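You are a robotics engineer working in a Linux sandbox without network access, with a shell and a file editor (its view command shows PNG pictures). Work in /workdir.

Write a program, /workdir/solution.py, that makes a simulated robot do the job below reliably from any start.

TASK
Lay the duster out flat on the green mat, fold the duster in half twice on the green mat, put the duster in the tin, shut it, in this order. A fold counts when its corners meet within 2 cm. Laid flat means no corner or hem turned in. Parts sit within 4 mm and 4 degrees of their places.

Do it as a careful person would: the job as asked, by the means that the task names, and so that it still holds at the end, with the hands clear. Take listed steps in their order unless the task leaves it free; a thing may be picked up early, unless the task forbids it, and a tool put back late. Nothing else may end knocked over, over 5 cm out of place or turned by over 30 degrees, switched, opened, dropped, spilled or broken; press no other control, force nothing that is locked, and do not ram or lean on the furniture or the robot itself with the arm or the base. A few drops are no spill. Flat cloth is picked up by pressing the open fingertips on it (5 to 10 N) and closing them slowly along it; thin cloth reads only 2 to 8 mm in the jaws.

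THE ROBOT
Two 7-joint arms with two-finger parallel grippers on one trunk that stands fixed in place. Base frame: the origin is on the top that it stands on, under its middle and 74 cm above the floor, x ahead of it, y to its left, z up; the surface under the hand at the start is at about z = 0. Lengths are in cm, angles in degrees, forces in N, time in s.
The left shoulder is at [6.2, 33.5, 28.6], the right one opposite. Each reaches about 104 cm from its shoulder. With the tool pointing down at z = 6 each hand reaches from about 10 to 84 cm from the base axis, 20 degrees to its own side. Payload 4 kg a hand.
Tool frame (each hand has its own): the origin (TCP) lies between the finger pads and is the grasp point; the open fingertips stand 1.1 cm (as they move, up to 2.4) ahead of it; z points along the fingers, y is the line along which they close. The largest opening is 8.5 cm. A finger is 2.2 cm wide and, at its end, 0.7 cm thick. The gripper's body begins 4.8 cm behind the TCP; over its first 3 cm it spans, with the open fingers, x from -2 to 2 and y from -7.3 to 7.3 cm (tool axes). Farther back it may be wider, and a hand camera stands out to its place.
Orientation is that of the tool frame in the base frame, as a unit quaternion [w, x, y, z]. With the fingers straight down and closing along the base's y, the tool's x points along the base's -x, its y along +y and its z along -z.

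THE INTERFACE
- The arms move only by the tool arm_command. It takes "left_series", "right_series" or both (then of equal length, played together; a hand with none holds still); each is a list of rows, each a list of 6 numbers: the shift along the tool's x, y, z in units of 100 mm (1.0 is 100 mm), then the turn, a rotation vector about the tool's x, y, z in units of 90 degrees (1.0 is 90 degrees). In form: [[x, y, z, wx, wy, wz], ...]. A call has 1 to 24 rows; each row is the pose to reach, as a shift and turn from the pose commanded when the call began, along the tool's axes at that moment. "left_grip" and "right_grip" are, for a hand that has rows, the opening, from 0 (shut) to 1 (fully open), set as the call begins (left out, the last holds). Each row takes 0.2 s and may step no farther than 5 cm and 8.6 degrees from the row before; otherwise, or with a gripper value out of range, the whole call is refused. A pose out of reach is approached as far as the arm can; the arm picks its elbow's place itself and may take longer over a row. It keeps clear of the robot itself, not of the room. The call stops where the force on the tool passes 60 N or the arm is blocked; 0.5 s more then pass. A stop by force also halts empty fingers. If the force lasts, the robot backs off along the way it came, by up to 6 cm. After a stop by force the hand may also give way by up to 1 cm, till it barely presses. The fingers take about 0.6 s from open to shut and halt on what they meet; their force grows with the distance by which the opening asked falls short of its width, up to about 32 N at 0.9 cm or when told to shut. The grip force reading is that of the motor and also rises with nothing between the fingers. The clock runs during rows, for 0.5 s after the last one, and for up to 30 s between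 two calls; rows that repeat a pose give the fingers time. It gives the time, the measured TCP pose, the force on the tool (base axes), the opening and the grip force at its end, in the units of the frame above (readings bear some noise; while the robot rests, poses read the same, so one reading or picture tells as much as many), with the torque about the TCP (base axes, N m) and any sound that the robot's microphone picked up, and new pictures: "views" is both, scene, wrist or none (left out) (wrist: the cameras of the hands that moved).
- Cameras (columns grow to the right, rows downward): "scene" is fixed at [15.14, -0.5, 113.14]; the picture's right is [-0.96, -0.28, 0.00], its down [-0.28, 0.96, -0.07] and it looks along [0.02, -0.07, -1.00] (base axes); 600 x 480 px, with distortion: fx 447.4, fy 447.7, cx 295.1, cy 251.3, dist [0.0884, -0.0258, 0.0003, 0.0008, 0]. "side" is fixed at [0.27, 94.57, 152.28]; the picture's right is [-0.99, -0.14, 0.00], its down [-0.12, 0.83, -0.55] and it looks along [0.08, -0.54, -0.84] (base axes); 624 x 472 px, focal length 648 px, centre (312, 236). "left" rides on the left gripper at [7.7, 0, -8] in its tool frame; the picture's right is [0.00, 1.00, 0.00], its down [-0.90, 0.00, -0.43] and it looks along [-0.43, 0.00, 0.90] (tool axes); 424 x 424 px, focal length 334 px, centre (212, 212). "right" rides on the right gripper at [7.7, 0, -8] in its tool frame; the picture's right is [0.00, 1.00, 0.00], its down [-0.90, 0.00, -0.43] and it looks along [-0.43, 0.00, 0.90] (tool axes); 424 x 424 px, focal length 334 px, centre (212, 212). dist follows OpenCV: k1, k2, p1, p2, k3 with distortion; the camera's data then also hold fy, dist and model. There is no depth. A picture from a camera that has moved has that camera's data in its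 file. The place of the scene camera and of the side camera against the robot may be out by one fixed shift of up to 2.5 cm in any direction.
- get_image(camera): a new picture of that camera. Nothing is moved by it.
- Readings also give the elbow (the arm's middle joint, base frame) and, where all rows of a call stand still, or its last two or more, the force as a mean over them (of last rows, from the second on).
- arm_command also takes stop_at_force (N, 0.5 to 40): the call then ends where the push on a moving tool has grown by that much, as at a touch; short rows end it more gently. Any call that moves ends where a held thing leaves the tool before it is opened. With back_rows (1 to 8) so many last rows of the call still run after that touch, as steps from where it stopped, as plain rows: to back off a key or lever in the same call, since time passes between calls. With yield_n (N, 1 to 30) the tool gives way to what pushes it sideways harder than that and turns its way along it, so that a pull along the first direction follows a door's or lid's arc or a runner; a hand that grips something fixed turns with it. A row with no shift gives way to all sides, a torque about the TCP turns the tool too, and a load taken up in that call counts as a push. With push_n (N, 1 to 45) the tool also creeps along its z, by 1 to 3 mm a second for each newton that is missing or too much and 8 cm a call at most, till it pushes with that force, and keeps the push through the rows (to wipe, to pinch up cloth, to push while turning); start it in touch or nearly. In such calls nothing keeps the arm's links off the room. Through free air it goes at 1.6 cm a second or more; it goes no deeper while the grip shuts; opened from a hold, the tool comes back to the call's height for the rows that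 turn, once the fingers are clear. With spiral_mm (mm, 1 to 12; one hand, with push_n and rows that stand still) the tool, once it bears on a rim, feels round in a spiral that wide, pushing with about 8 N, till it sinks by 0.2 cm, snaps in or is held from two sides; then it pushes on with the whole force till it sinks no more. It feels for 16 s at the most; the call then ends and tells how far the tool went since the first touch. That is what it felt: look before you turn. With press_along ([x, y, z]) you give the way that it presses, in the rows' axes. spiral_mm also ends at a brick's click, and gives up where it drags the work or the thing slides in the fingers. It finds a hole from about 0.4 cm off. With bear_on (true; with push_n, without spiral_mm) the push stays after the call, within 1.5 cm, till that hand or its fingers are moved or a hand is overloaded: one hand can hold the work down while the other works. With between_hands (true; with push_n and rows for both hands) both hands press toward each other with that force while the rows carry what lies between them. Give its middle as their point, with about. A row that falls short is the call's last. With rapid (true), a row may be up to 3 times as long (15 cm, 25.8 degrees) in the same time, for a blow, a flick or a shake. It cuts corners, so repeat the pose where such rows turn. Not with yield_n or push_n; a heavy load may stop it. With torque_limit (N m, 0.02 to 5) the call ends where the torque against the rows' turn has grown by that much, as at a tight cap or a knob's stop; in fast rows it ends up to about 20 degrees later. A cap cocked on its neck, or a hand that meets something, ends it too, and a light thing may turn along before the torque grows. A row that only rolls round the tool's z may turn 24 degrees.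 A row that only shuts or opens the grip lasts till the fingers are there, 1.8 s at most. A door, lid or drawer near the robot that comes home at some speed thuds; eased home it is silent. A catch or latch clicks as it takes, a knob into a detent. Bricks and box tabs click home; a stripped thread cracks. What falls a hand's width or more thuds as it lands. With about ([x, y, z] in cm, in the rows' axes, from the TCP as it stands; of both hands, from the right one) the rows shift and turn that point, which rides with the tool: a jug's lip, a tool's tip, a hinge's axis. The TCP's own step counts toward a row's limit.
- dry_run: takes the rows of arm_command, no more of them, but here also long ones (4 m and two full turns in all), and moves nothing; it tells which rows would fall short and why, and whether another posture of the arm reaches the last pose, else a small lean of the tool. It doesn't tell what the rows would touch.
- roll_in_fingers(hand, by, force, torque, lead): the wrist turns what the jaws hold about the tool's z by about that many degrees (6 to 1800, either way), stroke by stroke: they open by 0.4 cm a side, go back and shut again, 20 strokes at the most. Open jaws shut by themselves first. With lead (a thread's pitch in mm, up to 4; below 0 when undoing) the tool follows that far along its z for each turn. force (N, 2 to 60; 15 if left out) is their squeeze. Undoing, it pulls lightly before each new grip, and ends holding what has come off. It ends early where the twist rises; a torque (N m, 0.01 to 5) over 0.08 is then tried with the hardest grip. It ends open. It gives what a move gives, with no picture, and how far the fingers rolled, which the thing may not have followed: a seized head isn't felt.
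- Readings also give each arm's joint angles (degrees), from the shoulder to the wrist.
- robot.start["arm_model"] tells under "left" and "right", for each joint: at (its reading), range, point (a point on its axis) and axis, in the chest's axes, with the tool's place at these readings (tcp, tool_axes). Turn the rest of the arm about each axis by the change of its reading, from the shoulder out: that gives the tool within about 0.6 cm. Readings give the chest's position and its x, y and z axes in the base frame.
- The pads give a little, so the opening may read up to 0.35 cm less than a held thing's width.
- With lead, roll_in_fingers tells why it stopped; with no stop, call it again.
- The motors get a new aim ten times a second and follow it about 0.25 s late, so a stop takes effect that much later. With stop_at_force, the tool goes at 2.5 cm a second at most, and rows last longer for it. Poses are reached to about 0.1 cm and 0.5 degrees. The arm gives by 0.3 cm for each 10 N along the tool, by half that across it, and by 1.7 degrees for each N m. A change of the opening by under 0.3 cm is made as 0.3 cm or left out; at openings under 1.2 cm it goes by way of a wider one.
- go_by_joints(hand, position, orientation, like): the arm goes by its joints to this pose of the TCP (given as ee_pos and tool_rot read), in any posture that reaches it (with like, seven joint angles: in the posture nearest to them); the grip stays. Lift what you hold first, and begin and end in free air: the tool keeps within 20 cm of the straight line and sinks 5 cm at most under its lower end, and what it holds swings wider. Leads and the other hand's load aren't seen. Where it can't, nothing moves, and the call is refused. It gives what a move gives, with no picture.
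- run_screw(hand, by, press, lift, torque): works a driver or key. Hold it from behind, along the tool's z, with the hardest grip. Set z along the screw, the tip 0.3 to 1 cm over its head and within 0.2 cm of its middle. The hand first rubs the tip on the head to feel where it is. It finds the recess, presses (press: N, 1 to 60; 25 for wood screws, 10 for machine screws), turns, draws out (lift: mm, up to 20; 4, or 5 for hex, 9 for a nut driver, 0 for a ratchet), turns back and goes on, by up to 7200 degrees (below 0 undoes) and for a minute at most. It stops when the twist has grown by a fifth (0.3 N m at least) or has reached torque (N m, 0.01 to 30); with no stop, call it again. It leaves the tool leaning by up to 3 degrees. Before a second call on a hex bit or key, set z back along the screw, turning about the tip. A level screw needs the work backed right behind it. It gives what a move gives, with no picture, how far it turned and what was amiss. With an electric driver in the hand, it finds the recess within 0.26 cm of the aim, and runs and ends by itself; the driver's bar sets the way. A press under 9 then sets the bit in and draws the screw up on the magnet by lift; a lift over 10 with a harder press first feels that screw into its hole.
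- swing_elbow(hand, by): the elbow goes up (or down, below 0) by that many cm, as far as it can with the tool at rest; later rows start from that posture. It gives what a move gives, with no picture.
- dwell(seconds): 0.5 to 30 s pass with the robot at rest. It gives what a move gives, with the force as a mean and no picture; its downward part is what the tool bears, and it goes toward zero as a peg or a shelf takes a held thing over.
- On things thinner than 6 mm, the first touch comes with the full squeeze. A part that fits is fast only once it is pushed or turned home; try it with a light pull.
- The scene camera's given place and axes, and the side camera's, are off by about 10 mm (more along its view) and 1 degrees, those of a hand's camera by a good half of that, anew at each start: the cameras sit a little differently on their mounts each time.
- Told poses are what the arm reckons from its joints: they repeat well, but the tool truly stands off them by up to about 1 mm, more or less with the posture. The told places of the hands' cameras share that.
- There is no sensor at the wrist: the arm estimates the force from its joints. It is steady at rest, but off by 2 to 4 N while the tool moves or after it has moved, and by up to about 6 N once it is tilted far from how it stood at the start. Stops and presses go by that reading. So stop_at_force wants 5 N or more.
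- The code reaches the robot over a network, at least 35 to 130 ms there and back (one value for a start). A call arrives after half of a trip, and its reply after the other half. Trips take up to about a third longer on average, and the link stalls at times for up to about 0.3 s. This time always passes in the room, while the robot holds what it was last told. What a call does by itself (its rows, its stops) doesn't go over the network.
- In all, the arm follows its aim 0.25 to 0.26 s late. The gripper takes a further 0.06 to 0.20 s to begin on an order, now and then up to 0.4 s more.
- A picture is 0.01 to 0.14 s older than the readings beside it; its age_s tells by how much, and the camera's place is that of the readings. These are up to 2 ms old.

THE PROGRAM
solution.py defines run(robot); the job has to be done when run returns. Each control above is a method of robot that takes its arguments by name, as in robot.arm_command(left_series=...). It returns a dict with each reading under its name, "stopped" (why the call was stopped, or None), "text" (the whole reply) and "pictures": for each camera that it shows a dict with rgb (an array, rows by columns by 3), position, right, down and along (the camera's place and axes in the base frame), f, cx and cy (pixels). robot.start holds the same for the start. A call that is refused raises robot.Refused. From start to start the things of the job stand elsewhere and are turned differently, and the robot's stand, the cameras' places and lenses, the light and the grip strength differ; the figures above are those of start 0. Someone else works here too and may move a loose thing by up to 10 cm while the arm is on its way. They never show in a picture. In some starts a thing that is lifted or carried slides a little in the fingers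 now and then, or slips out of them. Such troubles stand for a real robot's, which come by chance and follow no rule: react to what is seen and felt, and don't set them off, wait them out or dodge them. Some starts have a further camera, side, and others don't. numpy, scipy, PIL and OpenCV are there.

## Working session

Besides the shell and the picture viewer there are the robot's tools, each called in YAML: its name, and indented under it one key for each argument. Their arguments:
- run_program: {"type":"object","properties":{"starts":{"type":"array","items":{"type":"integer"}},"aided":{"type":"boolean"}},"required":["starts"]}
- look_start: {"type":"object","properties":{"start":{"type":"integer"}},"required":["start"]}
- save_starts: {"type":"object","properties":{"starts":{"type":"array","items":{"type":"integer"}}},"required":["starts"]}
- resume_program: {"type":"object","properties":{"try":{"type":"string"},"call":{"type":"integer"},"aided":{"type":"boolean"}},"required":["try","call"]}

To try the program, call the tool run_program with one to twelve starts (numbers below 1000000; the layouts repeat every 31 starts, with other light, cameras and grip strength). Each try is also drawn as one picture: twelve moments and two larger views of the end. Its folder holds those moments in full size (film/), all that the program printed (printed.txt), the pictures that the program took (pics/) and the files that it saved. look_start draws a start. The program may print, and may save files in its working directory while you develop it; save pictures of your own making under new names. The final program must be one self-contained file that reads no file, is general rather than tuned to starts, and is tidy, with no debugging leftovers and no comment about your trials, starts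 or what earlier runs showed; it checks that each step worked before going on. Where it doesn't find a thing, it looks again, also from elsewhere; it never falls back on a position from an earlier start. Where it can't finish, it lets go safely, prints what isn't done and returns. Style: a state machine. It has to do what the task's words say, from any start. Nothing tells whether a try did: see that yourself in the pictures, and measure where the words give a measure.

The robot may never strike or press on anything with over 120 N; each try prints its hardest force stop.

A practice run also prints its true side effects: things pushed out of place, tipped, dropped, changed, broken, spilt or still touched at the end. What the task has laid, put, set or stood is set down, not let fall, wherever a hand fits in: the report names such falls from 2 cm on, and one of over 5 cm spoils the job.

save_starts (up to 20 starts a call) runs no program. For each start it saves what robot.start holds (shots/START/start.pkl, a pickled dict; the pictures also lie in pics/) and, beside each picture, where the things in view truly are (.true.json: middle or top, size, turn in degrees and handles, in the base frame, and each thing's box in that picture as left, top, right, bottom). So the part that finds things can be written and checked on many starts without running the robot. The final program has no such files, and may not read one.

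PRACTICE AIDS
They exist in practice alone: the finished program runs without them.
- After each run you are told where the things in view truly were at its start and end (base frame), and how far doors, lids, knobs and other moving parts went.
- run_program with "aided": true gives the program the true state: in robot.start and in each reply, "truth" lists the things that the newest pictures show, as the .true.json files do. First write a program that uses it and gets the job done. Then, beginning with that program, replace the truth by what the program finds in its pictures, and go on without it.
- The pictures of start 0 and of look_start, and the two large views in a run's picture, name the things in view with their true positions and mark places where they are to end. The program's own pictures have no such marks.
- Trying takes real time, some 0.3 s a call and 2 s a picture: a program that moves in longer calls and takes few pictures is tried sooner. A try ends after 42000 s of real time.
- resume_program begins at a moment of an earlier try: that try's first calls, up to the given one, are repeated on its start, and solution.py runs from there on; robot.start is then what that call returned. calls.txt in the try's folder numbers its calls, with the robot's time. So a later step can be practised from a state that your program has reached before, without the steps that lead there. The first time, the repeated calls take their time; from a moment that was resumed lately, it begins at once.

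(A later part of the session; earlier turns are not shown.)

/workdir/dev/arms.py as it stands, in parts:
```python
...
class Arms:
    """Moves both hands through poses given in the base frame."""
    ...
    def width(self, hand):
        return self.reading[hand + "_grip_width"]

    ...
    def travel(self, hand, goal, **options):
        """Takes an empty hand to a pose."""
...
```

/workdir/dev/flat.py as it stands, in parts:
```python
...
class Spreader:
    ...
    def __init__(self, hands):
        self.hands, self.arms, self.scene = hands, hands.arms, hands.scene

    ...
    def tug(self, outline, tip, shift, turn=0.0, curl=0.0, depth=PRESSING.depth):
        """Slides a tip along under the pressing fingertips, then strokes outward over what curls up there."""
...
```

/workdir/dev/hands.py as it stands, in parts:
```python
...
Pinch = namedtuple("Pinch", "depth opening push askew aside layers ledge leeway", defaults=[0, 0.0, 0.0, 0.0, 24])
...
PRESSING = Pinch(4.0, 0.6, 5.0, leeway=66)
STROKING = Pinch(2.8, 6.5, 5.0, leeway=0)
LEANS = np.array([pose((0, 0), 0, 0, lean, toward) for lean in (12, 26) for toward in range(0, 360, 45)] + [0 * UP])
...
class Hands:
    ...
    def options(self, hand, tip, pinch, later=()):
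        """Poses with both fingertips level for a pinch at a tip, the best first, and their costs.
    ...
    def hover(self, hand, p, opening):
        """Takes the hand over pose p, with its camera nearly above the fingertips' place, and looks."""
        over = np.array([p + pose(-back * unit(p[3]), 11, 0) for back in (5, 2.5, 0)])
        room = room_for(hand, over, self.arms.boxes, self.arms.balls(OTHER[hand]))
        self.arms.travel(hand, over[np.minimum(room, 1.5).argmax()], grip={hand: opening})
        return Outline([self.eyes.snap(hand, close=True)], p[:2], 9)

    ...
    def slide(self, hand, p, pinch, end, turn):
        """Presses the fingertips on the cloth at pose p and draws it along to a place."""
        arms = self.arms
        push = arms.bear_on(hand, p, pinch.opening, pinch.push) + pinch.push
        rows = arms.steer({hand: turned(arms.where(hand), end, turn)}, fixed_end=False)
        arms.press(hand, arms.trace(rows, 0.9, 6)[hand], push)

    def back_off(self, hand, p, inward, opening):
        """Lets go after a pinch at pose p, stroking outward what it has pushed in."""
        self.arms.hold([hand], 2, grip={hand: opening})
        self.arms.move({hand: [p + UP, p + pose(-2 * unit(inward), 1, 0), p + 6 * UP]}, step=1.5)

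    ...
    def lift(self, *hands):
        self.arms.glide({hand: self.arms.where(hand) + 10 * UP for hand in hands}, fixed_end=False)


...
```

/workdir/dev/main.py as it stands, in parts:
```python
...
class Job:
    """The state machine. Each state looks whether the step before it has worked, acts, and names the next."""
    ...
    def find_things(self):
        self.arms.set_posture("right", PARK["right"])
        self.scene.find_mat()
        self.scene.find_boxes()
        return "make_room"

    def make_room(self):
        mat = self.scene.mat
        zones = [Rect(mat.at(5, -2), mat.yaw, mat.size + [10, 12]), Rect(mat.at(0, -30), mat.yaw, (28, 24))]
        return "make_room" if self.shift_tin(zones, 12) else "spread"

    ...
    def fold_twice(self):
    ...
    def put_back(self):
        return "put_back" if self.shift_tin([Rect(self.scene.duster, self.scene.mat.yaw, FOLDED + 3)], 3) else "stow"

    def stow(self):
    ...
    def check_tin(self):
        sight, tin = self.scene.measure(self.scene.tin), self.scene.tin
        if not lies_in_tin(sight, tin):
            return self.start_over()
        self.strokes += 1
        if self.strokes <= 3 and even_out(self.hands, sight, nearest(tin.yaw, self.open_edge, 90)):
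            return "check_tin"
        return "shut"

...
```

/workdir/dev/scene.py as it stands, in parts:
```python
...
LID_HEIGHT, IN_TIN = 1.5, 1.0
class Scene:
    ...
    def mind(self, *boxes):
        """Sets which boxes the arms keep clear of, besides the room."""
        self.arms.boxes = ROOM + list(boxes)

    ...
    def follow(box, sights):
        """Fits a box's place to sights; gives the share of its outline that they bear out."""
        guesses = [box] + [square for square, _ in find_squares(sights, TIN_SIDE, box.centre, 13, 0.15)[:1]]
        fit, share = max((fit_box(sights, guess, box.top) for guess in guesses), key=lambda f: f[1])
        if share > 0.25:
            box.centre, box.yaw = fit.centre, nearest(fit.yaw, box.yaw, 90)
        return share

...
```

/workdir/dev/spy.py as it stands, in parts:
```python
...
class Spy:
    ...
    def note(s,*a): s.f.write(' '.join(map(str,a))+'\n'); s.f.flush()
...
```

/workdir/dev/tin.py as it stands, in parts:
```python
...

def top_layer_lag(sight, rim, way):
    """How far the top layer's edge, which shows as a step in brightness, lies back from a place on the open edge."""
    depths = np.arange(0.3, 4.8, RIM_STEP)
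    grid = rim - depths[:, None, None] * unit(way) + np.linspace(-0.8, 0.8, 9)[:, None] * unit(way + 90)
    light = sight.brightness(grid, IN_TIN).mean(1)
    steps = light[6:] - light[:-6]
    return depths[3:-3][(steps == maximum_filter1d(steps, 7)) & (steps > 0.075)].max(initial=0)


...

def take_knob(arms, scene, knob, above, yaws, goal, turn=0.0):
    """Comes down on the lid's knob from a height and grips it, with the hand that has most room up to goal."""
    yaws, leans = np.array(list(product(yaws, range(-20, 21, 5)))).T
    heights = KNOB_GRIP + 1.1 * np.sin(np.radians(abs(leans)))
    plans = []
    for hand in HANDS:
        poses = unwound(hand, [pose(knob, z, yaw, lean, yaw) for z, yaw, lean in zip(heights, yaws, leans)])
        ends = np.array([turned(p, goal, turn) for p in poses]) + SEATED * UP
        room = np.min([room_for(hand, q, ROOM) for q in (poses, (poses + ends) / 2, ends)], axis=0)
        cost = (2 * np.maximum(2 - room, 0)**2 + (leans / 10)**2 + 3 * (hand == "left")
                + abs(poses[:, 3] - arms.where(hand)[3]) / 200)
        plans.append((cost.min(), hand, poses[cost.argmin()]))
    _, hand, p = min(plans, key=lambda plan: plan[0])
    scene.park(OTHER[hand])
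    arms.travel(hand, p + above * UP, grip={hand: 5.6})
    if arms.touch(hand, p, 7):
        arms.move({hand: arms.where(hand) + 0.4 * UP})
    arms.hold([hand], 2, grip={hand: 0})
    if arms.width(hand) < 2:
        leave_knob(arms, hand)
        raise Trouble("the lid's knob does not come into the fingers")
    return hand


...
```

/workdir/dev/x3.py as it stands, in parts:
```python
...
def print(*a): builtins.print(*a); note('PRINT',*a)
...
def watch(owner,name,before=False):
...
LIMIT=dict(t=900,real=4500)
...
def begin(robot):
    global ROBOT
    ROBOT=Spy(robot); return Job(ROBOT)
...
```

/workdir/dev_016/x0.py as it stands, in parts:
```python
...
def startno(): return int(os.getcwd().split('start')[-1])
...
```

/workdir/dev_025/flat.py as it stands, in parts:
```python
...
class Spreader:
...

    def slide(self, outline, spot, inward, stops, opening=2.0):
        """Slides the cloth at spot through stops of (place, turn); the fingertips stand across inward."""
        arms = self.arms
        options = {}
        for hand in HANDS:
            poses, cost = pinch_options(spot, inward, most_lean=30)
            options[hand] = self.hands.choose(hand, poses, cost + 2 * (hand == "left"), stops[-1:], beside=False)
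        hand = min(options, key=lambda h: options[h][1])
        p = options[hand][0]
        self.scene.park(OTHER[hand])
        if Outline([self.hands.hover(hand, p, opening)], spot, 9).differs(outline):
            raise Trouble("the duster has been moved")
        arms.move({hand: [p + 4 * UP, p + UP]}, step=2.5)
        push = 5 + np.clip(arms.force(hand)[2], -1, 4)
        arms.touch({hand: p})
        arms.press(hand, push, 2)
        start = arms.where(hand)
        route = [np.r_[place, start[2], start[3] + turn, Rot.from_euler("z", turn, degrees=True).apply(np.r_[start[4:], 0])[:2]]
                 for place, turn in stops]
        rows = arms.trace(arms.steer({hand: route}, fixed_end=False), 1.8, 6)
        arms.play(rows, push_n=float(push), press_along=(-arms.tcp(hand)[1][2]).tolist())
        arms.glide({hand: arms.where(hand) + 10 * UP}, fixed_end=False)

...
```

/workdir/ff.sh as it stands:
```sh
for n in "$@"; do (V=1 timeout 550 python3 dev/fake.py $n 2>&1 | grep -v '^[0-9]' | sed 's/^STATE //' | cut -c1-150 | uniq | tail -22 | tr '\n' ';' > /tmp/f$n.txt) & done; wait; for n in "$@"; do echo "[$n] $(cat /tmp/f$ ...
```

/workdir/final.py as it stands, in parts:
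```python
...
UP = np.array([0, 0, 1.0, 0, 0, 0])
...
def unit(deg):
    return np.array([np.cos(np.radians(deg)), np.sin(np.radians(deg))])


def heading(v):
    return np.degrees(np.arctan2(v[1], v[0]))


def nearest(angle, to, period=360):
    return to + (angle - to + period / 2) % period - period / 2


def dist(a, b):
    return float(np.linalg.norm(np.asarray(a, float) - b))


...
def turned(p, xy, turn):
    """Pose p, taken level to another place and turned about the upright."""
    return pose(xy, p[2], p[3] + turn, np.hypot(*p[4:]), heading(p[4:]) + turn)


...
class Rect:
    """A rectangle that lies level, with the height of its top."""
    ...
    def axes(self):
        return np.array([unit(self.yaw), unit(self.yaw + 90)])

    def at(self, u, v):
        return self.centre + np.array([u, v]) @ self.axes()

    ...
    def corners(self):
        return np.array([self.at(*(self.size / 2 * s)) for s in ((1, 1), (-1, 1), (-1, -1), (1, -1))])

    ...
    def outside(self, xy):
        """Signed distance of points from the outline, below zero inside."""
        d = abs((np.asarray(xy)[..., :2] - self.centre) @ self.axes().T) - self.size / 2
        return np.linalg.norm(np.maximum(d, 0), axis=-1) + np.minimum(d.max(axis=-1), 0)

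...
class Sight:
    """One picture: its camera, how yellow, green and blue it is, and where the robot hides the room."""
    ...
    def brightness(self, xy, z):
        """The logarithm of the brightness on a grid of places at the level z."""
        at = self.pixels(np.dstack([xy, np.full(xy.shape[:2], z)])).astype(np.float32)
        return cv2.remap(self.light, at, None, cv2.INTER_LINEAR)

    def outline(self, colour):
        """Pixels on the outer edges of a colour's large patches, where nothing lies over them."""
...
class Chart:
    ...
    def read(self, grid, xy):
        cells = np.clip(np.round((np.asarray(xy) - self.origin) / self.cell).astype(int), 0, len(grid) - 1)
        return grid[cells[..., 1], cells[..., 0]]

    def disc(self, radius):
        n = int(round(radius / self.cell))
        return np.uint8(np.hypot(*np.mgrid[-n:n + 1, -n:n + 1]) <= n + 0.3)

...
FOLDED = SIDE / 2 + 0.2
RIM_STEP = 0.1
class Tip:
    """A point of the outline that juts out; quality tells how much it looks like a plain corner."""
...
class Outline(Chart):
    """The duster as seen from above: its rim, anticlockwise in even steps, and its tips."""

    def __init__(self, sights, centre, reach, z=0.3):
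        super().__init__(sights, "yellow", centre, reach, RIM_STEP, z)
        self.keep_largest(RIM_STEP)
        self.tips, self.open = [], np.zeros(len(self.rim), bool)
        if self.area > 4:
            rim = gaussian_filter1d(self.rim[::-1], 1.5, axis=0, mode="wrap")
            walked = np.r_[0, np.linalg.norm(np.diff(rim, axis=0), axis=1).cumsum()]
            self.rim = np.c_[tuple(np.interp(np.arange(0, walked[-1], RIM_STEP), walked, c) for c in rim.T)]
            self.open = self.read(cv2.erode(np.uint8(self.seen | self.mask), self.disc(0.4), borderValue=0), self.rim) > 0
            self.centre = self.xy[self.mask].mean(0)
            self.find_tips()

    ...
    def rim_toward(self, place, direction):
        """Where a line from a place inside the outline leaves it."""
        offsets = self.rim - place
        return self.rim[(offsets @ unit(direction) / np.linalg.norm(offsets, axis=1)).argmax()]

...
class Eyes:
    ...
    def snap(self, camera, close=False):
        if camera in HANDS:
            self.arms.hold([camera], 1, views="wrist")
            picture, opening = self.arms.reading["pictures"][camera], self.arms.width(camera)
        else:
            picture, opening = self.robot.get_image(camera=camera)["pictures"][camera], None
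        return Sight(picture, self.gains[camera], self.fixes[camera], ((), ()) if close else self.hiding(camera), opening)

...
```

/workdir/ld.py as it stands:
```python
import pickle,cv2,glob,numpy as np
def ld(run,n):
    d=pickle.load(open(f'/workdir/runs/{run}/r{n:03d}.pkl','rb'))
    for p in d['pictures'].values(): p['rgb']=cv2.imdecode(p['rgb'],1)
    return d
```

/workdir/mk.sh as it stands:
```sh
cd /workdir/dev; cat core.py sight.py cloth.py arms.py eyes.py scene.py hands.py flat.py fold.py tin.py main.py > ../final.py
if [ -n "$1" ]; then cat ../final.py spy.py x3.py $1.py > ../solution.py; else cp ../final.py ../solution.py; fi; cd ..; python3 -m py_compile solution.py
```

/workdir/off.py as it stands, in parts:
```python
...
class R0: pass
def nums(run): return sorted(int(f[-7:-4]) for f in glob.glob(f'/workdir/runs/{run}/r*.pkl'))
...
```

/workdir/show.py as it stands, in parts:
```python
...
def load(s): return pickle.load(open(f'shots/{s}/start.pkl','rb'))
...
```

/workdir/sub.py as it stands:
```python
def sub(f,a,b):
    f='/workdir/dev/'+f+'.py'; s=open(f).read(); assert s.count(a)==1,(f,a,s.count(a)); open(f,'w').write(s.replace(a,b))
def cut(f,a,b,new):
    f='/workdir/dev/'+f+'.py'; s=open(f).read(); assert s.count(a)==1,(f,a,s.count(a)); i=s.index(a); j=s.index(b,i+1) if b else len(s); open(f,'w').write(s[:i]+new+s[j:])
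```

View /workdir/m.png

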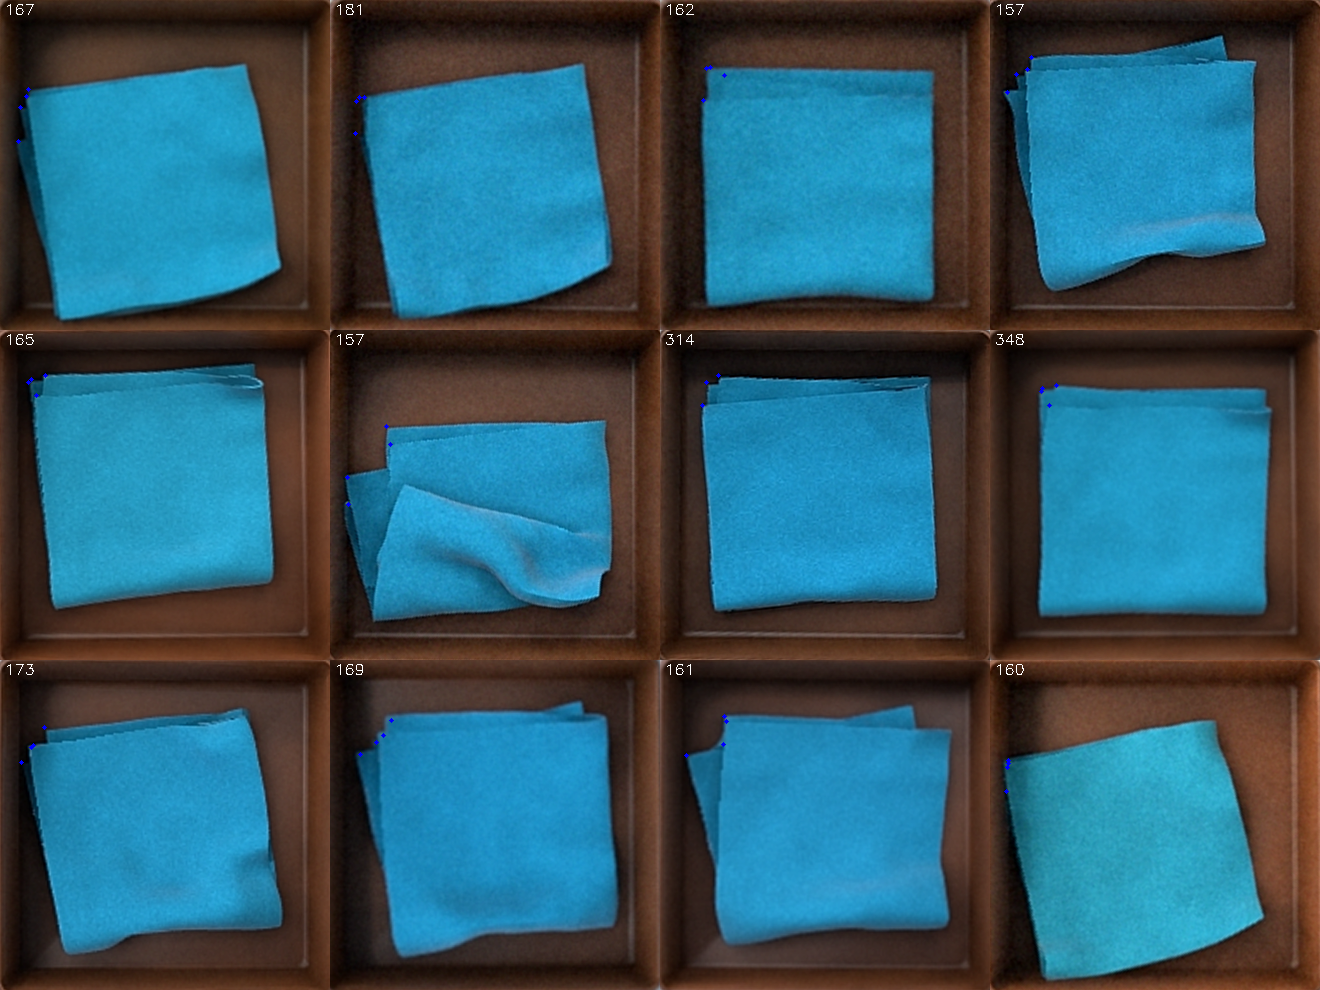

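```bash
cd /workdir; cat > t55.py <<'EOF'
from off import *
import pickle
def top_edge(sight, outline, way):
    packet = Rect(outline.centre, way, FOLDED)
    sides, backs, slopes = np.linspace(-4, 6, 11), np.arange(0, 5, RIM_STEP), np.linspace(-0.25, 0.25, 21)
    front = (outline.rim_toward(packet.at(0, 5), way) - packet.centre) @ unit(way)
    ahead = front - backs[:, None, None] - slopes[:, None] * (sides - 5)
    def light(shift):
        return np.mean([sight.brightness(packet.centre + (ahead + shift).reshape(-1, len(sides), 1) * unit(way) + (sides[:, None] + d) * unit(way + 90), 1.0) for d in (-0.3, 0, 0.3)], 0)
    steps = np.median(light(-0.25) - light(0.25), axis=1).reshape(len(backs), -1)
    best = steps.max(1)
    pk = np.flatnonzero((best == maximum_filter1d(best, 7)) & (best > 0.025))
    return ' '.join(f'{backs[k]:.1f}/{slopes[steps[k].argmax()]:.2f}:{best[k]:.3f}' for k in pk)
for r_ in sys.argv[1:]:
  for dd in sorted(glob.glob(f'runs/{r_}_start*')):
    run=dd[5:]
    L=open(f'runs/{run}/log.txt').read(); 
    for m in re.findall(r'STATE check_tin after call (\d+)',L)[:1]:
      ns=[n for n in nums(run) if n>int(m)]
      if not ns: continue
      st=pickle.load(open(sorted(glob.glob(f'runs/{run}/state*.pk'))[-1],'rb'))
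      d=ld(run,ns[0])
      if 'right' not in d['pictures']: continue
      r=R0(); r.start=d; a=Arms(r); p=d['pictures']['right']; s=Sight(p,st['gains']['right'],st['fixes']['right'],((),()),a.width('right'))
      t={t['name']:t for t in d['truth']}
      if 'duster' not in t: continue
      T=np.array(t['duster']['own_corners']); tin=[x for x in d['truth'] if x['name']=='tin' and 'centre' in x][0]; c=np.array(tin['centre'])[:2]
      way=nearest(tin['yaw'],heading(T[:,:2].mean(0)-c)-45,90); o=Outline([s],c,11,1.0)
      if o.area<80: continue
      k=np.argsort(T[:,2]); v=(T[:,:2]-c)@unit(way); v=(v-v.max())[k]
      print(run,'along',v.round(1),top_edge(s,o,way))
EOF
python3 t55.py 041 043 044 047 048 2>&1 | tail -50
```

```text
044_start155 along [-0.6 -0.2  0.  -1.3] 0.1/-0.05:1.505 1.2/0.10:0.288 1.9/0.18:0.210 3.5/0.25:0.031
044_start157 along [-1.  -0.7  0.  -2.1] 0.0/0.00:0.811 0.6/0.15:0.823
044_start158 along [-0.3 -0.4 -1.4  0. ] 0.0/-0.07:1.274 1.4/0.12:0.176 2.8/0.00:0.043 3.4/0.10:0.035 4.0/0.20:0.034
044_start160 along [-0.1 -0.1  0.  -1.3] 0.1/-0.02:0.840 1.0/0.23:0.197 3.3/0.25:0.025
044_start161 along [-1.7  0.  -2.4 -0.3] 0.0/-0.05:0.679
044_start162 along [ 0.  -0.  -0.5 -2. ] 0.1/0.00:0.650 1.8/0.03:0.101
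044_start163 along [ 0.  -0.4 -0.5 -0.9] 0.0/0.03:0.582
044_start165 along [-0.4 -0.2  0.  -1.2] 0.1/0.03:1.245 1.3/0.23:0.174
044_start167 along [ 0.  -1.3 -1.7 -0.1] 0.0/-0.02:0.608 1.6/0.18:0.132 2.6/0.25:0.045
044_start169 along [-1.3 -2.1  0.  -0.9] 0.0/0.03:0.735
044_start173 along [ 0.  -2.1 -1.1 -1.2] 0.0/0.12:0.469 0.7/0.15:0.288 1.8/0.25:0.027
044_start181 along [ 0.  -2.5 -2.2 -0.8] 0.0/-0.05:0.728 1.7/0.25:0.157 2.1/0.20:0.139 3.0/0.25:0.032 3.5/0.20:0.025 3.9/0.20:0.026
047_start314 along [-0.4 -0.4  0.  -1.8] 0.1/-0.02:1.603 1.6/0.20:0.181 4.4/0.20:0.031
047_start339 along [-4.2 -0.7 -0.6  0. ] 0.0/0.00:1.108 2.6/0.25:0.070 3.5/0.08:0.029
048_start341 along [-0.9 -0.5  0.  -1.9] 0.0/-0.05:0.960 0.5/0.03:0.956 1.8/0.18:0.169
048_start343 along [-0.   0.  -2.1 -0.6] 0.1/0.00:1.599 2.2/0.03:0.149 4.7/0.23:0.028
048_start344 along [ 0.  -1.2 -0.4 -3. ] 0.1/0.03:0.846 2.1/0.23:0.181
048_start347 along [ 0.  -2.7 -0.6 -2.4] 0.0/0.05:0.587 1.2/0.25:0.119
048_start348 along [-0.2 -0.4  0.  -1.2] 0.0/-0.05:0.708 1.2/0.15:0.121
048_start363 along [-0.4 -0.3  0.  -0.9] 0.1/0.00:0.877 1.9/0.25:0.070 2.7/0.25:0.025
048_start364 along [-2.3  0.  -1.  -1.9] 0.0/-0.02:0.495 1.8/0.08:0.117 1.9/0.10:0.117 2.0/0.12:0.117
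048_start368 along [ 0.  -0.9 -2.2 -0.8] 0.0/-0.07:0.828 2.1/0.18:0.164
```

```bash
cd /workdir; python3 - <<'EOF'
s=open('t55.py').read()
i=s.index('def top_edge'); j=s.index('for r_ in')
s=s[:i]+'''def top_edge(sight, outline, way):
    packet = Rect(outline.centre, way, FOLDED)
    front = (outline.rim_toward(packet.at(0, 5), way) - packet.centre) @ unit(way)
    backs, slopes, sides = np.arange(0.6, 4.5, RIM_STEP), np.linspace(-0.1, 0.3, 17), np.linspace(0, 6, 25)
    lines = np.stack(np.broadcast_arrays(front - backs[:, None, None] - slopes[:, None] * (sides - 5), sides), -1)
    inner, outer = (packet.centre + (lines.reshape(-1, len(sides), 2) + [d, 0]) @ packet.axes() for d in (-0.2, 0.2))
    steps = np.clip(sight.brightness(inner, 1.0) - sight.brightness(outer, 1.0), -0.2, 0.2)
    steps = (steps * outline.read(cv2.erode(np.uint8(outline.mask), outline.disc(0.3)), outer)).mean(1).reshape(len(backs), -1)
    best = steps.max(1)
    pk = np.flatnonzero((best == maximum_filter1d(best, 9)) & (best > 0.02))
    return ' '.join(f'{backs[k]:.1f}/{slopes[steps[k].argmax()]:.2f}:{best[k]:.3f}' for k in pk)
'''+s[j:]
open('t55.py','w').write(s)
EOF
python3 t55.py 041 043 044 047 048 2>&1 | tail -50
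```

```text
044_start155 along [-0.6 -0.2  0.  -1.3] 0.6/-0.08:0.157 1.4/-0.05:0.174
044_start157 along [-1.  -0.7  0.  -2.1] 0.9/0.08:0.141 3.0/0.08:0.021
044_start158 along [-0.3 -0.4 -1.4  0. ] 1.4/-0.02:0.134
044_start160 along [-0.1 -0.1  0.  -1.3] 1.2/0.02:0.153
044_start161 along [-1.7  0.  -2.4 -0.3] 0.6/-0.02:0.052
044_start162 along [ 0.  -0.  -0.5 -2. ] 0.6/-0.08:0.054 1.8/0.02:0.085
044_start163 along [ 0.  -0.4 -0.5 -0.9] 0.7/-0.02:0.111
044_start165 along [-0.4 -0.2  0.  -1.2] 1.3/0.08:0.129
044_start167 along [ 0.  -1.3 -1.7 -0.1] 0.6/0.00:0.051 1.6/-0.08:0.082
044_start169 along [-1.3 -2.1  0.  -0.9] 1.1/0.05:0.063
044_start173 along [ 0.  -2.1 -1.1 -1.2] 0.6/0.12:0.198
044_start181 along [ 0.  -2.5 -2.2 -0.8] 0.7/-0.10:0.112 2.1/0.20:0.057 3.7/0.12:0.024
047_start314 along [-0.4 -0.4  0.  -1.8] 1.5/0.08:0.133 4.4/0.12:0.026
047_start339 along [-4.2 -0.7 -0.6  0. ] 2.7/0.30:0.091
048_start341 along [-0.9 -0.5  0.  -1.9] 0.7/0.00:0.166 1.8/0.05:0.135
048_start343 along [-0.   0.  -2.1 -0.6] 0.9/-0.05:0.127 2.2/0.02:0.133
048_start344 along [ 0.  -1.2 -0.4 -3. ] 2.2/0.23:0.153
048_start347 along [ 0.  -2.7 -0.6 -2.4] 0.6/0.05:0.080
048_start348 along [-0.2 -0.4  0.  -1.2] 1.2/0.00:0.085
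048_start363 along [-0.4 -0.3  0.  -0.9] 0.9/-0.02:0.132
048_start364 along [-2.3  0.  -1.  -1.9] 0.6/0.00:0.106 1.5/0.02:0.101
048_start368 along [ 0.  -0.9 -2.2 -0.8] 0.7/-0.08:0.167 2.0/-0.02:0.126
```

```bash
cd /workdir; cat > k7.py <<'EOF'
from sub import *
cut('tin','def top_layer_lag(','def take_knob(','''def top_layer_lag(sight, outline, front):
    """How far the top layer's edge lies behind a stretch of the open edge, and by what slope it is turned.

    The edge shows as a straight step in brightness within the outline.
    """
    lags, slopes, sides = np.arange(0.6, 4.5, RIM_STEP), np.linspace(-0.1, 0.3, 17), np.linspace(-5, 1, 25)
    lines = np.stack(np.broadcast_arrays(-lags[:, None, None] - np.outer(slopes, sides), sides), -1).reshape(-1, len(sides), 2)
    inner, outer = (front.centre + (lines + [ahead, 0]) @ front.axes() for ahead in (-0.2, 0.2))
    steps = np.clip(sight.brightness(inner, IN_TIN) - sight.brightness(outer, IN_TIN), -0.2, 0.2)
    steps = (steps * outline.read(cv2.erode(np.uint8(outline.mask), outline.disc(0.3)), outer)).mean(1).reshape(len(lags), -1)
    best = steps.max(1)
    k = np.flatnonzero((best == maximum_filter1d(best, 9)) & (best > 0.045)).max(initial=0)
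    return lags[k], slopes[steps[k].argmax()]


def even_out(hands, sight, way):
    """Strokes the top layer's corner in the tin out to the open edge, which faces one way; False if it lies there."""
    scene, tin = hands.scene, hands.scene.tin
    outline, aim = Outline([sight], tin.centre, 11, IN_TIN), tin.centre
    front = Rect(outline.rim_toward(outline.centre + (FOLDED / 2 - 2) * unit(way + 90), way), way, 0)
    lag, slope = top_layer_lag(sight, outline, front)
    if lag < 1.1:
        return False
    scene.mind(scene.lid)
    p = hands.options("right", Tip(front.at(-lag, -1.5), way + 180, 0), STROKING)[0][0]
    hands.arms.travel("right", p + 12 * UP, grip={"right": STROKING.opening})
    if scene.follow(tin, [hands.eyes.snap("right")]) > 0.2 and dist(tin.centre, aim) < 1.5:
        hands.slide("right", p, STROKING, p[:2] + [lag, -slope * FOLDED / 2] @ front.axes(), -np.degrees(slope))
        hands.lift("right")
    scene.mind(tin, scene.lid)
    return True


''')
sub('hands','STROKING = Pinch(2.8, 6.5, 5.0, leeway=0)','STROKING = Pinch(2.8, 0.6, 5.0, leeway=0)')
EOF
python3 k7.py
python3 - <<'EOF'
s=open('/workdir/t54.py').read()
i=s.index('      rims=')
s=s[:i]+'''      front = Rect(o.rim_toward(o.centre + (FOLDED / 2 - 2) * unit(way + 90), way), way, 0)
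      print(run,m,'max %.1f'%max(dist(a,b) for a in T[:,:2] for b in T[:,:2]),'along',v.round(1),'side',u.round(1),'z',T[k,2],'lag',np.round(top_layer_lag(s,o,front),2))
'''
open('/workdir/t54.py','w').write(s)
EOF
python3 t54.py 048 | cut -c1-150
cat > dev/s15.py <<'EOF'

LIMIT.update(t=900,real=6300)
watch(None,'straighten_strip',True); watch(Spreader,'rub_out',True); watch(Job,'start_over',True); watch(None,'top_layer_lag'); watch(Hands,'slide',True)
_even=even_out
def even_out(hands,sight,way):
    global STROKING
    n=startno()%3
    STROKING=STROKING._replace(push=(5.0,3.0,5.0)[n],opening=(0.6,0.6,4.0)[n]); note('>> E',STROKING.push,STROKING.opening)
    return _even(hands,sight,way)
if os.environ.get('V')=='2':
    _lag=top_layer_lag
    def top_layer_lag(*a): _lag(*a); return 2.0,0.1
    def run(robot):
        job=begin(robot); job.find_things(); job.make_room(); job.scene.duster=np.array([24,15.]); job.fold_twice(); job.scene.duster=np.array([24,22.])
        job.robot._r.poly=Rect((24.7,22),0,14.2).corners(); job.put_back(); job.stow(); print(job.check_tin()); print(job.check_tin())
EOF
sh mk.sh s15; (V=2 python3 dev/fake.py 3 24.7 15 0 14 27.8 2>&1 | tail -8 | cut -c1-160) & (V=2 python3 dev/fake.py 8 24.7 15 0 14 27.8 2>&1 | tail -8 | cut -c1-160); wait; tail -32 runs/fake_start3/log.txt | cut -c1-170
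```

```text
048_start341 231 max 2.4 along [-0.9 -0.5  0.  -1.9] side [ 0.  -0.6 -1.8 -0.4] z [0.7 1.  1.1 1.5] lag [1.8  0.08]
048_start341 249 max 2.4 along [-0.9 -0.5  0.  -1.9] side [ 0.  -0.7 -1.8 -0.4] z [0.7 1.  1.1 1.5] lag [1.8  0.05]
048_start341 266 max 2.4 along [-0.9 -0.5  0.  -1.9] side [ 0.  -0.7 -1.8 -0.4] z [0.7 1.  1.1 1.5] lag [1.9  0.08]
048_start341 281 max 2.4 along [-0.9 -0.5  0.  -1.9] side [ 0.  -0.7 -1.8 -0.4] z [0.7 1.  1.1 1.5] lag [1.8  0.08]
048_start343 214 max 2.1 along [-0.   0.  -2.1 -0.6] side [ 0.   0.3  0.4 -0.5] z [0.6 0.8 0.9 1. ] lag [2.2  0.02]
048_start344 228 max 3.4 along [ 0.  -1.2 -0.4 -3. ] side [0.  1.5 0.3 1.6] z [0.5 0.8 1.2 1.3] lag [2.2  0.22]
048_start347 246 max 3.1 along [ 0.  -2.7 -0.6 -2.4] side [ 0.  -0.4  0.   2. ] z [0.5 0.7 0.8 1.3] lag [0.6  0.05]
048_start348 214 max 1.3 along [-0.2 -0.4  0.  -1.2] side [ 0.   0.1 -0.8 -0.4] z [0.5 0.7 0.8 1. ] lag [1.2 0. ]
048_start363 236 max 1.1 along [-0.4 -0.3  0.  -0.9] side [ 0.   0.1 -0.5 -0.9] z [0.7 0.9 1.  1.8] lag [ 0.9  -0.02]
048_start363 263 max 1.1 along [-0.4 -0.3  0.  -0.9] side [ 0.   0.1 -0.5 -0.9] z [0.7 0.9 1.  1.8] lag [ 0.8  -0.02]
048_start363 282 max 1.2 along [-0.4 -0.3  0.  -0.9] side [ 0.   0.1 -0.4 -0.9] z [0.7 0.9 1.  1.8] lag [ 0.8  -0.02]
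048_start363 302 max 1.2 along [-0.4 -0.2  0.  -0.9] side [ 0.   0.2 -0.4 -0.7] z [0.7 0.9 1.  1.8] lag [ 0.8  -0.02]
048_start364 254 max 3.3 along [-2.3  0.  -1.  -1.9] side [ 0.  -2.4 -1.3 -1.1] z [0.5 0.5 0.8 0.9] lag [1.4  0.02]
048_start368 215 max 2.2 along [ 0.  -0.9 -2.2 -0.8] side [ 0.   0.6  0.1 -0.8] z [0.7 1.2 1.4 1.6] lag [ 2.   -0.05]
048_start368 236 max 2.2 along [ 0.  -0.9 -2.2 -0.8] side [ 0.   0.6  0.  -0.8] z [0.7 1.2 1.4 1.6] lag [ 2.   -0.05]
048_start368 252 max 2.2 along [ 0.  -0.9 -2.2 -0.8] side [ 0.   0.6  0.  -0.8] z [0.7 1.2 1.4 1.6] lag [ 2.   -0.02]
82 0 -1.3 [('r', [26, 1, 2, 75, 0, 0], -1.3, 21)]
82 1 -1.3 [('r', [26, 1, 2, 75, 0, 0], -1.3, 21)]
STATE stow 83 128.8
STATE check_tin 107 166.8
check_tin
STATE check_tin 116 180.2
check_tin
sim 193 cpu 10
82 0 -1.3 [('r', [31, -12, 2, 107, 0, 0], -1.3, 12)]
82 1 -1.3 [('r', [31, -12, 2, 107, 0, 0], -1.3, 12)]
STATE stow 83 127.6
STATE check_tin 107 167.4
check_tin
STATE check_tin 111 173.8
check_tin
sim 178 cpu 11
== top_layer_lag [. R([33.11, -4.58] 107.0 [0.0, 0.0] t0.0)] -> [0.60 -0.10]
  margin 8.5 at 0 of 14 {'right': [36.0, -9.0, 13.0, -73.0, 1.0, -2.0]}
110 arm_ t=173.0 real=10 {'right_grip': 0.07058823529411765}  ['']
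    r [35.97, -8.81, 15.64] F [0.0, 0.0, 0.0] w 0.6 0.0 q [37, 21, 0, 112, -3, 47, -109] e [18, -24, 68]
111 arm_ t=173.8 real=10 {'views': 'wrist'}  ['']
    r [35.97, -8.81, 15.64] F [0.0, 0.0, 0.0] w 0.6 0.0 q [37, 21, 0, 112, -3, 47, -109] e [18, -24, 68]
    T [[31.1, -4.8, 0.3], [35.3, -18.4, 0.3], [48.8, -14.2, 0.3], [44.7, -0.6, 0.3]] top 1 open 0.5 
    B tin [39.98, -9.51] 107.00385624689396 0
    B tin lid [31.8, -34.5] 77.0 0
== follow [R([41.1, -13.14] 17.0 [18.6, 18.6] t5.0) [.]] -> 0.29
PRINT check_tin
STATE check_tin after call 111 t 173.8
112 arm_ t=175.2 real=11 {'right_grip': 1.0}  ['']
    r [39.81, -8.34, 26.85] F [0.0, 0.0, 0.0] w 8.5 0.0 q [48, 24, 0, 86, 17, 81, -128] e [17, -20, 67]
113 arm_ t=176.0 real=11 {'views': 'wrist'}  ['']
    r [39.81, -8.34, 26.85] F [0.0, 0.0, 0.0] w 8.5 0.0 q [48, 24, 0, 86, 17, 81, -128] e [17, -20, 67]
    T [[31.1, -4.8, 0.3], [35.3, -18.4, 0.3], [48.8, -14.2, 0.3], [44.7, -0.6, 0.3]] top 1 open 0.5 
    B tin [39.98, -9.51] 107.00385624689396 0
    B tin lid [31.8, -34.5] 77.0 0
== follow [R([39.98, -9.51] 17.0 [18.6, 18.6] t5.0) [.]] -> 0.92
== lies_in_tin [. R([39.98, -9.51] 17.0 [18.6, 18.6] t5.0)] -> True
>> E 5.0 0.6
== top_layer_lag [. R([33.11, -4.64] 107.0 [0.0, 0.0] t0.0)] -> [0.60 0.08]
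114 arm_ t=177.4 real=11 {'right_grip': 0.07058823529411765}  ['']
    r [35.98, -8.87, 15.64] F [0.0, 0.0, 0.0] w 0.6 0.0 q [37, 21, 0, 112, -3, 47, -109] e [18, -24, 68]
115 arm_ t=178.2 real=11 {'views': 'wrist'}  ['']
    r [35.98, -8.87, 15.64] F [0.0, 0.0, 0.0] w 0.6 0.0 q [37, 21, 0, 112, -3, 47, -109] e [18, -24, 68]
    T [[31.1, -4.8, 0.3], [35.3, -18.4, 0.3], [48.8, -14.2, 0.3], [44.7, -0.6, 0.3]] top 1 open 0.5 
    B tin [39.98, -9.51] 107.00385624689396 0
    B tin lid [31.8, -34.5] 77.0 0
== follow [R([41.16, -13.31] 17.0 [18.6, 18.6] t5.0) [.]] -> 0.29
PRINT check_tin
```

```bash
cd /workdir; cp dev_049/flat.py dev/flat.py; cat > k8.py <<'EOF'
from sub import *
cut('hands','    def slide(self','    def back_off(','')
sub('hands','STROKING = Pinch(2.8, 0.6, 5.0, leeway=0)\n','')
sub('hands','''        return Outline([self.eyes.snap(hand, close=True)], p[:2], 9)''','''        return Outline([self.eyes.snap(hand, close=True)], p[:2], 9, blue_hides=self.scene.tin.outside(p) > 0)''')
sub('cloth','''    def __init__(self, sights, centre, reach, z=0.3):
        super().__init__(sights, "yellow", centre, reach, RIM_STEP, z)''','''    def __init__(self, sights, centre, reach, z=0.3, blue_hides=True):
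        super().__init__(sights, "yellow", centre, reach, RIM_STEP, z, blue_hides)''')
cut('tin','def even_out(','def take_knob(','''def even_out(spreader, sight, way):
    """Draws the top layer's corner in the tin out to the open edge, which faces one way; False if it lies there."""
    scene = spreader.scene
    outline = Outline([sight], scene.tin.centre, 11, IN_TIN, blue_hides=False)
    front = Rect(outline.rim_toward(outline.centre + (FOLDED / 2 - 2) * unit(way + 90), way), way, 0)
    lag, slope = top_layer_lag(sight, outline, front)
    if lag < 1.1:
        return False
    scene.mind(scene.lid)
    shift = [lag, -slope * FOLDED / 2] @ front.axes()
    spreader.tug(outline, Tip(front.at(-lag, -1.5), way + 180, 0), shift, -np.degrees(slope), depth=2.8)
    scene.mind(scene.tin, scene.lid)
    return True


''')
sub('main','even_out(self.hands,','even_out(self.spreader,')
EOF
python3 k8.py
python3 - <<'EOF'
s=open('/workdir/dev/s15.py').read()
s=s.replace("; watch(Hands,'slide',True)","")
i=s.index('def even_out'); j=s.index('if os.environ')
s=s[:i]+'''def even_out(spreader,sight,way):
    global PRESSING
    n=startno()%3; keep=PRESSING
    PRESSING=PRESSING._replace(push=(5.0,3.0,5.0)[n],opening=(0.6,0.6,3.0)[n]); note('>> E',PRESSING.push,PRESSING.opening)
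    try: return _even(spreader,sight,way)
    finally: PRESSING=keep
'''+s[j:]
open('/workdir/dev/s15.py','w').write(s)
s=open('/workdir/t54.py').read()
open('/workdir/t54.py','w').write(s.replace('Outline([s],c,11,1.0)','Outline([s],c,11,1.0,False)'))
EOF
python3 t54.py 044 048 | cut -c1-150 | awk '!s[$1]++'
sh mk.sh s15; (V=2 python3 dev/fake.py 3 24.7 15 0 14 27.8 2>&1 | tail -5 | cut -c1-160) & (V=2 python3 dev/fake.py 8 24.7 15 0 14 27.8 2>&1 | tail -5 | cut -c1-160); wait; grep -v '^    [TB]' runs/fake_start8/log.txt | tail -28 | cut -c1-170
```

```text
044_start155 215 max 1.3 along [-0.6 -0.2  0.  -1.3] side [0.  0.8 0.4 0.7] z [1.2 1.7 1.8 2.1] lag [ 1.4  -0.05]
044_start157 209 max 2.6 along [-1.  -0.7  0.  -2.1] side [ 0.  -0.6 -0.9  0.5] z [0.8 1.1 1.1 1.6] lag [0.9  0.05]
044_start158 209 max 1.5 along [-0.3 -0.4 -1.4  0. ] side [ 0.   0.3 -0.3 -0.9] z [0.5 0.7 1.1 1.4] lag [ 1.5  -0.02]
044_start160 210 max 1.4 along [-0.1 -0.1  0.  -1.3] side [ 0.   0.1 -0.2  0.4] z [0.5 0.6 0.9 0.9] lag [1.2  0.02]
044_start161 289 max 3.3 along [-1.7  0.  -2.4 -0.3] side [ 0.  -0.1  2.2 -0.2] z [1.  1.1 1.1 1.3] lag [ 0.6  -0.02]
044_start162 200 max 2.0 along [ 0.  -0.  -0.5 -2. ] side [ 0.   0.2 -0.9  0.4] z [0.5 0.8 0.9 0.9] lag [1.9  0.05]
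044_start163 211 max 0.9 along [ 0.  -0.4 -0.5 -0.9] side [ 0.  -0.  -0.1 -0.2] z [0.8 1.1 1.2 1.8] lag [ 0.7  -0.02]
044_start165 213 max 1.3 along [-0.4 -0.2  0.  -1.2] side [ 0.  -0.2 -1.  -0.5] z [0.8 1.  1.5 1.6] lag [1.3  0.08]
044_start167 245 max 2.6 along [ 0.  -1.3 -1.7 -0.1] side [ 0.  -0.3 -1.4 -2.6] z [0.8 0.8 1.  1. ] lag [ 1.6  -0.08]
044_start169 201 max 2.8 along [-1.3 -2.1  0.  -0.9] side [ 0.   0.9 -0.9 -0.4] z [0.7 1.1 1.6 1.6] lag [1.1  0.05]
044_start173 201 max 2.5 along [ 0.  -2.1 -1.1 -1.2] side [0.  1.4 0.7 0.8] z [0.5 0.6 0.8 1.8] lag [0.8  0.18]
044_start181 218 max 3.4 along [ 0.  -2.5 -2.2 -0.8] side [ 0.   1.5  0.1 -1.5] z [0.9 1.1 1.2 1.2] lag [2.2 0.2]
048_start341 231 max 2.4 along [-0.9 -0.5  0.  -1.9] side [ 0.  -0.6 -1.8 -0.4] z [0.7 1.  1.1 1.5] lag [1.8  0.08]
048_start343 214 max 2.1 along [-0.   0.  -2.1 -0.6] side [ 0.   0.3  0.4 -0.5] z [0.6 0.8 0.9 1. ] lag [2.2  0.02]
048_start344 228 max 3.4 along [ 0.  -1.2 -0.4 -3. ] side [0.  1.5 0.3 1.6] z [0.5 0.8 1.2 1.3] lag [2.3  0.22]
048_start347 246 max 3.1 along [ 0.  -2.7 -0.6 -2.4] side [ 0.  -0.4  0.   2. ] z [0.5 0.7 0.8 1.3] lag [0.6  0.05]
048_start348 214 max 1.3 along [-0.2 -0.4  0.  -1.2] side [ 0.   0.1 -0.8 -0.4] z [0.5 0.7 0.8 1. ] lag [1.3  0.02]
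048_start363 236 max 1.1 along [-0.4 -0.3  0.  -0.9] side [ 0.   0.1 -0.5 -0.9] z [0.7 0.9 1.  1.8] lag [ 0.9  -0.05]
048_start364 254 max 3.3 along [-2.3  0.  -1.  -1.9] side [ 0.  -2.4 -1.3 -1.1] z [0.5 0.5 0.8 0.9] lag [1.7  0.05]
048_start368 215 max 2.2 along [ 0.  -0.9 -2.2 -0.8] side [ 0.   0.6  0.1 -0.8] z [0.7 1.2 1.4 1.6] lag [ 2.   -0.05]
STATE check_tin 107 167.4
check_tin
STATE check_tin 116 180.8
check_tin
sim 192 cpu 15
STATE check_tin 107 166.8
check_tin
STATE check_tin 116 180.2
check_tin
sim 192 cpu 15
STATE check_tin after call 116 t 180.2
  margin 6.4 at 0 of 7 {'right': [34.0, -5.0, 25.0, 75.0, -5.0, -19.0]}
117 arm_ t=182.2 real=15 {'right_grip': 1.0}  ['']
    r [33.51, -6.03, 26.85] F [0.0, 0.0, 0.0] w 8.5 0.2 q [34, 3, 0, 115, -17, 48, 51] e [8, -32, 71]
118 arm_ t=183.0 real=15 {'views': 'wrist'}  ['']
    r [33.51, -6.03, 26.85] F [0.0, 0.0, 0.0] w 8.5 0.2 q [34, 3, 0, 115, -17, 48, 51] e [8, -32, 71]
== follow [R([34.79, -1.22] 74.8 [18.6, 18.6] t5.0) [.]] -> 1.00
== lies_in_tin [. R([34.79, -1.22] 74.8 [18.6, 18.6] t5.0)] -> True
>> E 5.0 3.0
== top_layer_lag [. R([32.55, 8.6] 74.8 [0.0, 0.0] t0.0)] -> [0.60 0.00]
>> tug [. Tip([33.5, 6.3] 255 q0.00) [1.2, 1.7] -5.73]
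119 arm_ t=184.4 real=16 {'right_grip': 0.35294117647058826}  ['']
    r [31.41, -1.33, 14.64] F [0.0, 0.0, 0.0] w 3.0 0.2 q [51, 23, 0, 110, -1, 45, 25] e [17, -20, 67]
120 arm_ t=185.2 real=16 {'views': 'wrist'}  ['']
    r [31.41, -1.33, 14.64] F [0.0, 0.0, 0.0] w 3.0 0.2 q [51, 23, 0, 110, -1, 45, 25] e [17, -20, 67]
== hover [. right [32.7, 3.6, 1.3, 74.8, -0.5, -1.9] 3.00] -> Outline(a0.222 open0.53 [Tip([30.9, 9.3] -62 q0.99) Tip([26.6, -4.2] 27 q0.99)])
== differs [] -> False
121 arm_ t=187.0 real=16 {'right_grip': 0.35294117647058826}  ['']
    r [32.72, 3.5, 4.64] F [0.0, 0.0, 0.0] w 3.0 0.2 q [53, 39, 0, 107, -1, 33, 23] e [22, -12, 62]
122 arm_ t=188.8 real=16 {'stop_at_force': 5} force ['']
    r [32.72, 3.5, 2.6] F [0.0, 0.0, 0.0] w 3.0 0.2 q [53, 41, 0, 107, -1, 30, 23] e [23, -11, 60]
123 arm_ t=189.8 real=16 {'push_n': 5.0}  ['']
    r [32.72, 3.5, 2.6] F [0.0, 0.0, 0.0] M [0.0, 0.0, 0.0] w 3.0 0.2 q [53, 41, 0, 107, -1, 30, 23] e [23, -11, 60]
124 arm_ t=191.0 real=16 {'push_n': 5.0}  ['']
    r [33.65, 5.33, 2.6] F [0.0, 0.0, 0.0] M [0.0, 0.0, 0.0] w 3.0 0.2 q [54, 43, 0, 103, -1, 32, 16] e [23, -10, 60]
125 arm_ t=192.2 real=16 {}  ['']
    r [33.65, 5.33, 12.6] F [0.0, 0.0, 0.0] w 3.0 0.2 q [54, 32, 0, 99, -1, 47, 16] e [19, -15, 64]
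PRINT check_tin
```

```bash
cd /workdir; python3 - <<'EOF'
s=open('/workdir/dev/s15.py').read()
s=s.replace("real=6300","real=5200")
s+='''
def _shut(self): raise Enough
Job.shut=_shut
'''
open('/workdir/dev/s15.py','w').write(s)
EOF
sh mk.sh s15; sh ff.sh 3 8; rm -rf dev_050; cp -r dev dev_050
```

```text
[3] find_things 0 0;make_room 22 31.4;make_room 31 45.6;spread 33 48.2;spread 52 75.2;spread 90 136.2;spread 103 153.6;spread 116 178.4;fold_once 123 194.8;fold_twice 150 241.2;check_folds 197 308.2;put_back 199 311.2;put_back 208 327.2;stow 210 329.8;check_tin 234 370.4;ENOUGH;sim 373 cpu 28;
[8] find_things 0 0;make_room 22 31.4;make_room 31 46.2;spread 33 48.8;spread 52 76.2;spread 89 136.4;spread 102 153.8;fold_once 108 166.2;fold_twice 135 215.4;check_folds 182 282.4;put_back 184 285.4;put_back 193 301.6;stow 195 304.2;check_tin 219 343.0;ENOUGH;sim 345 cpu 28;
```

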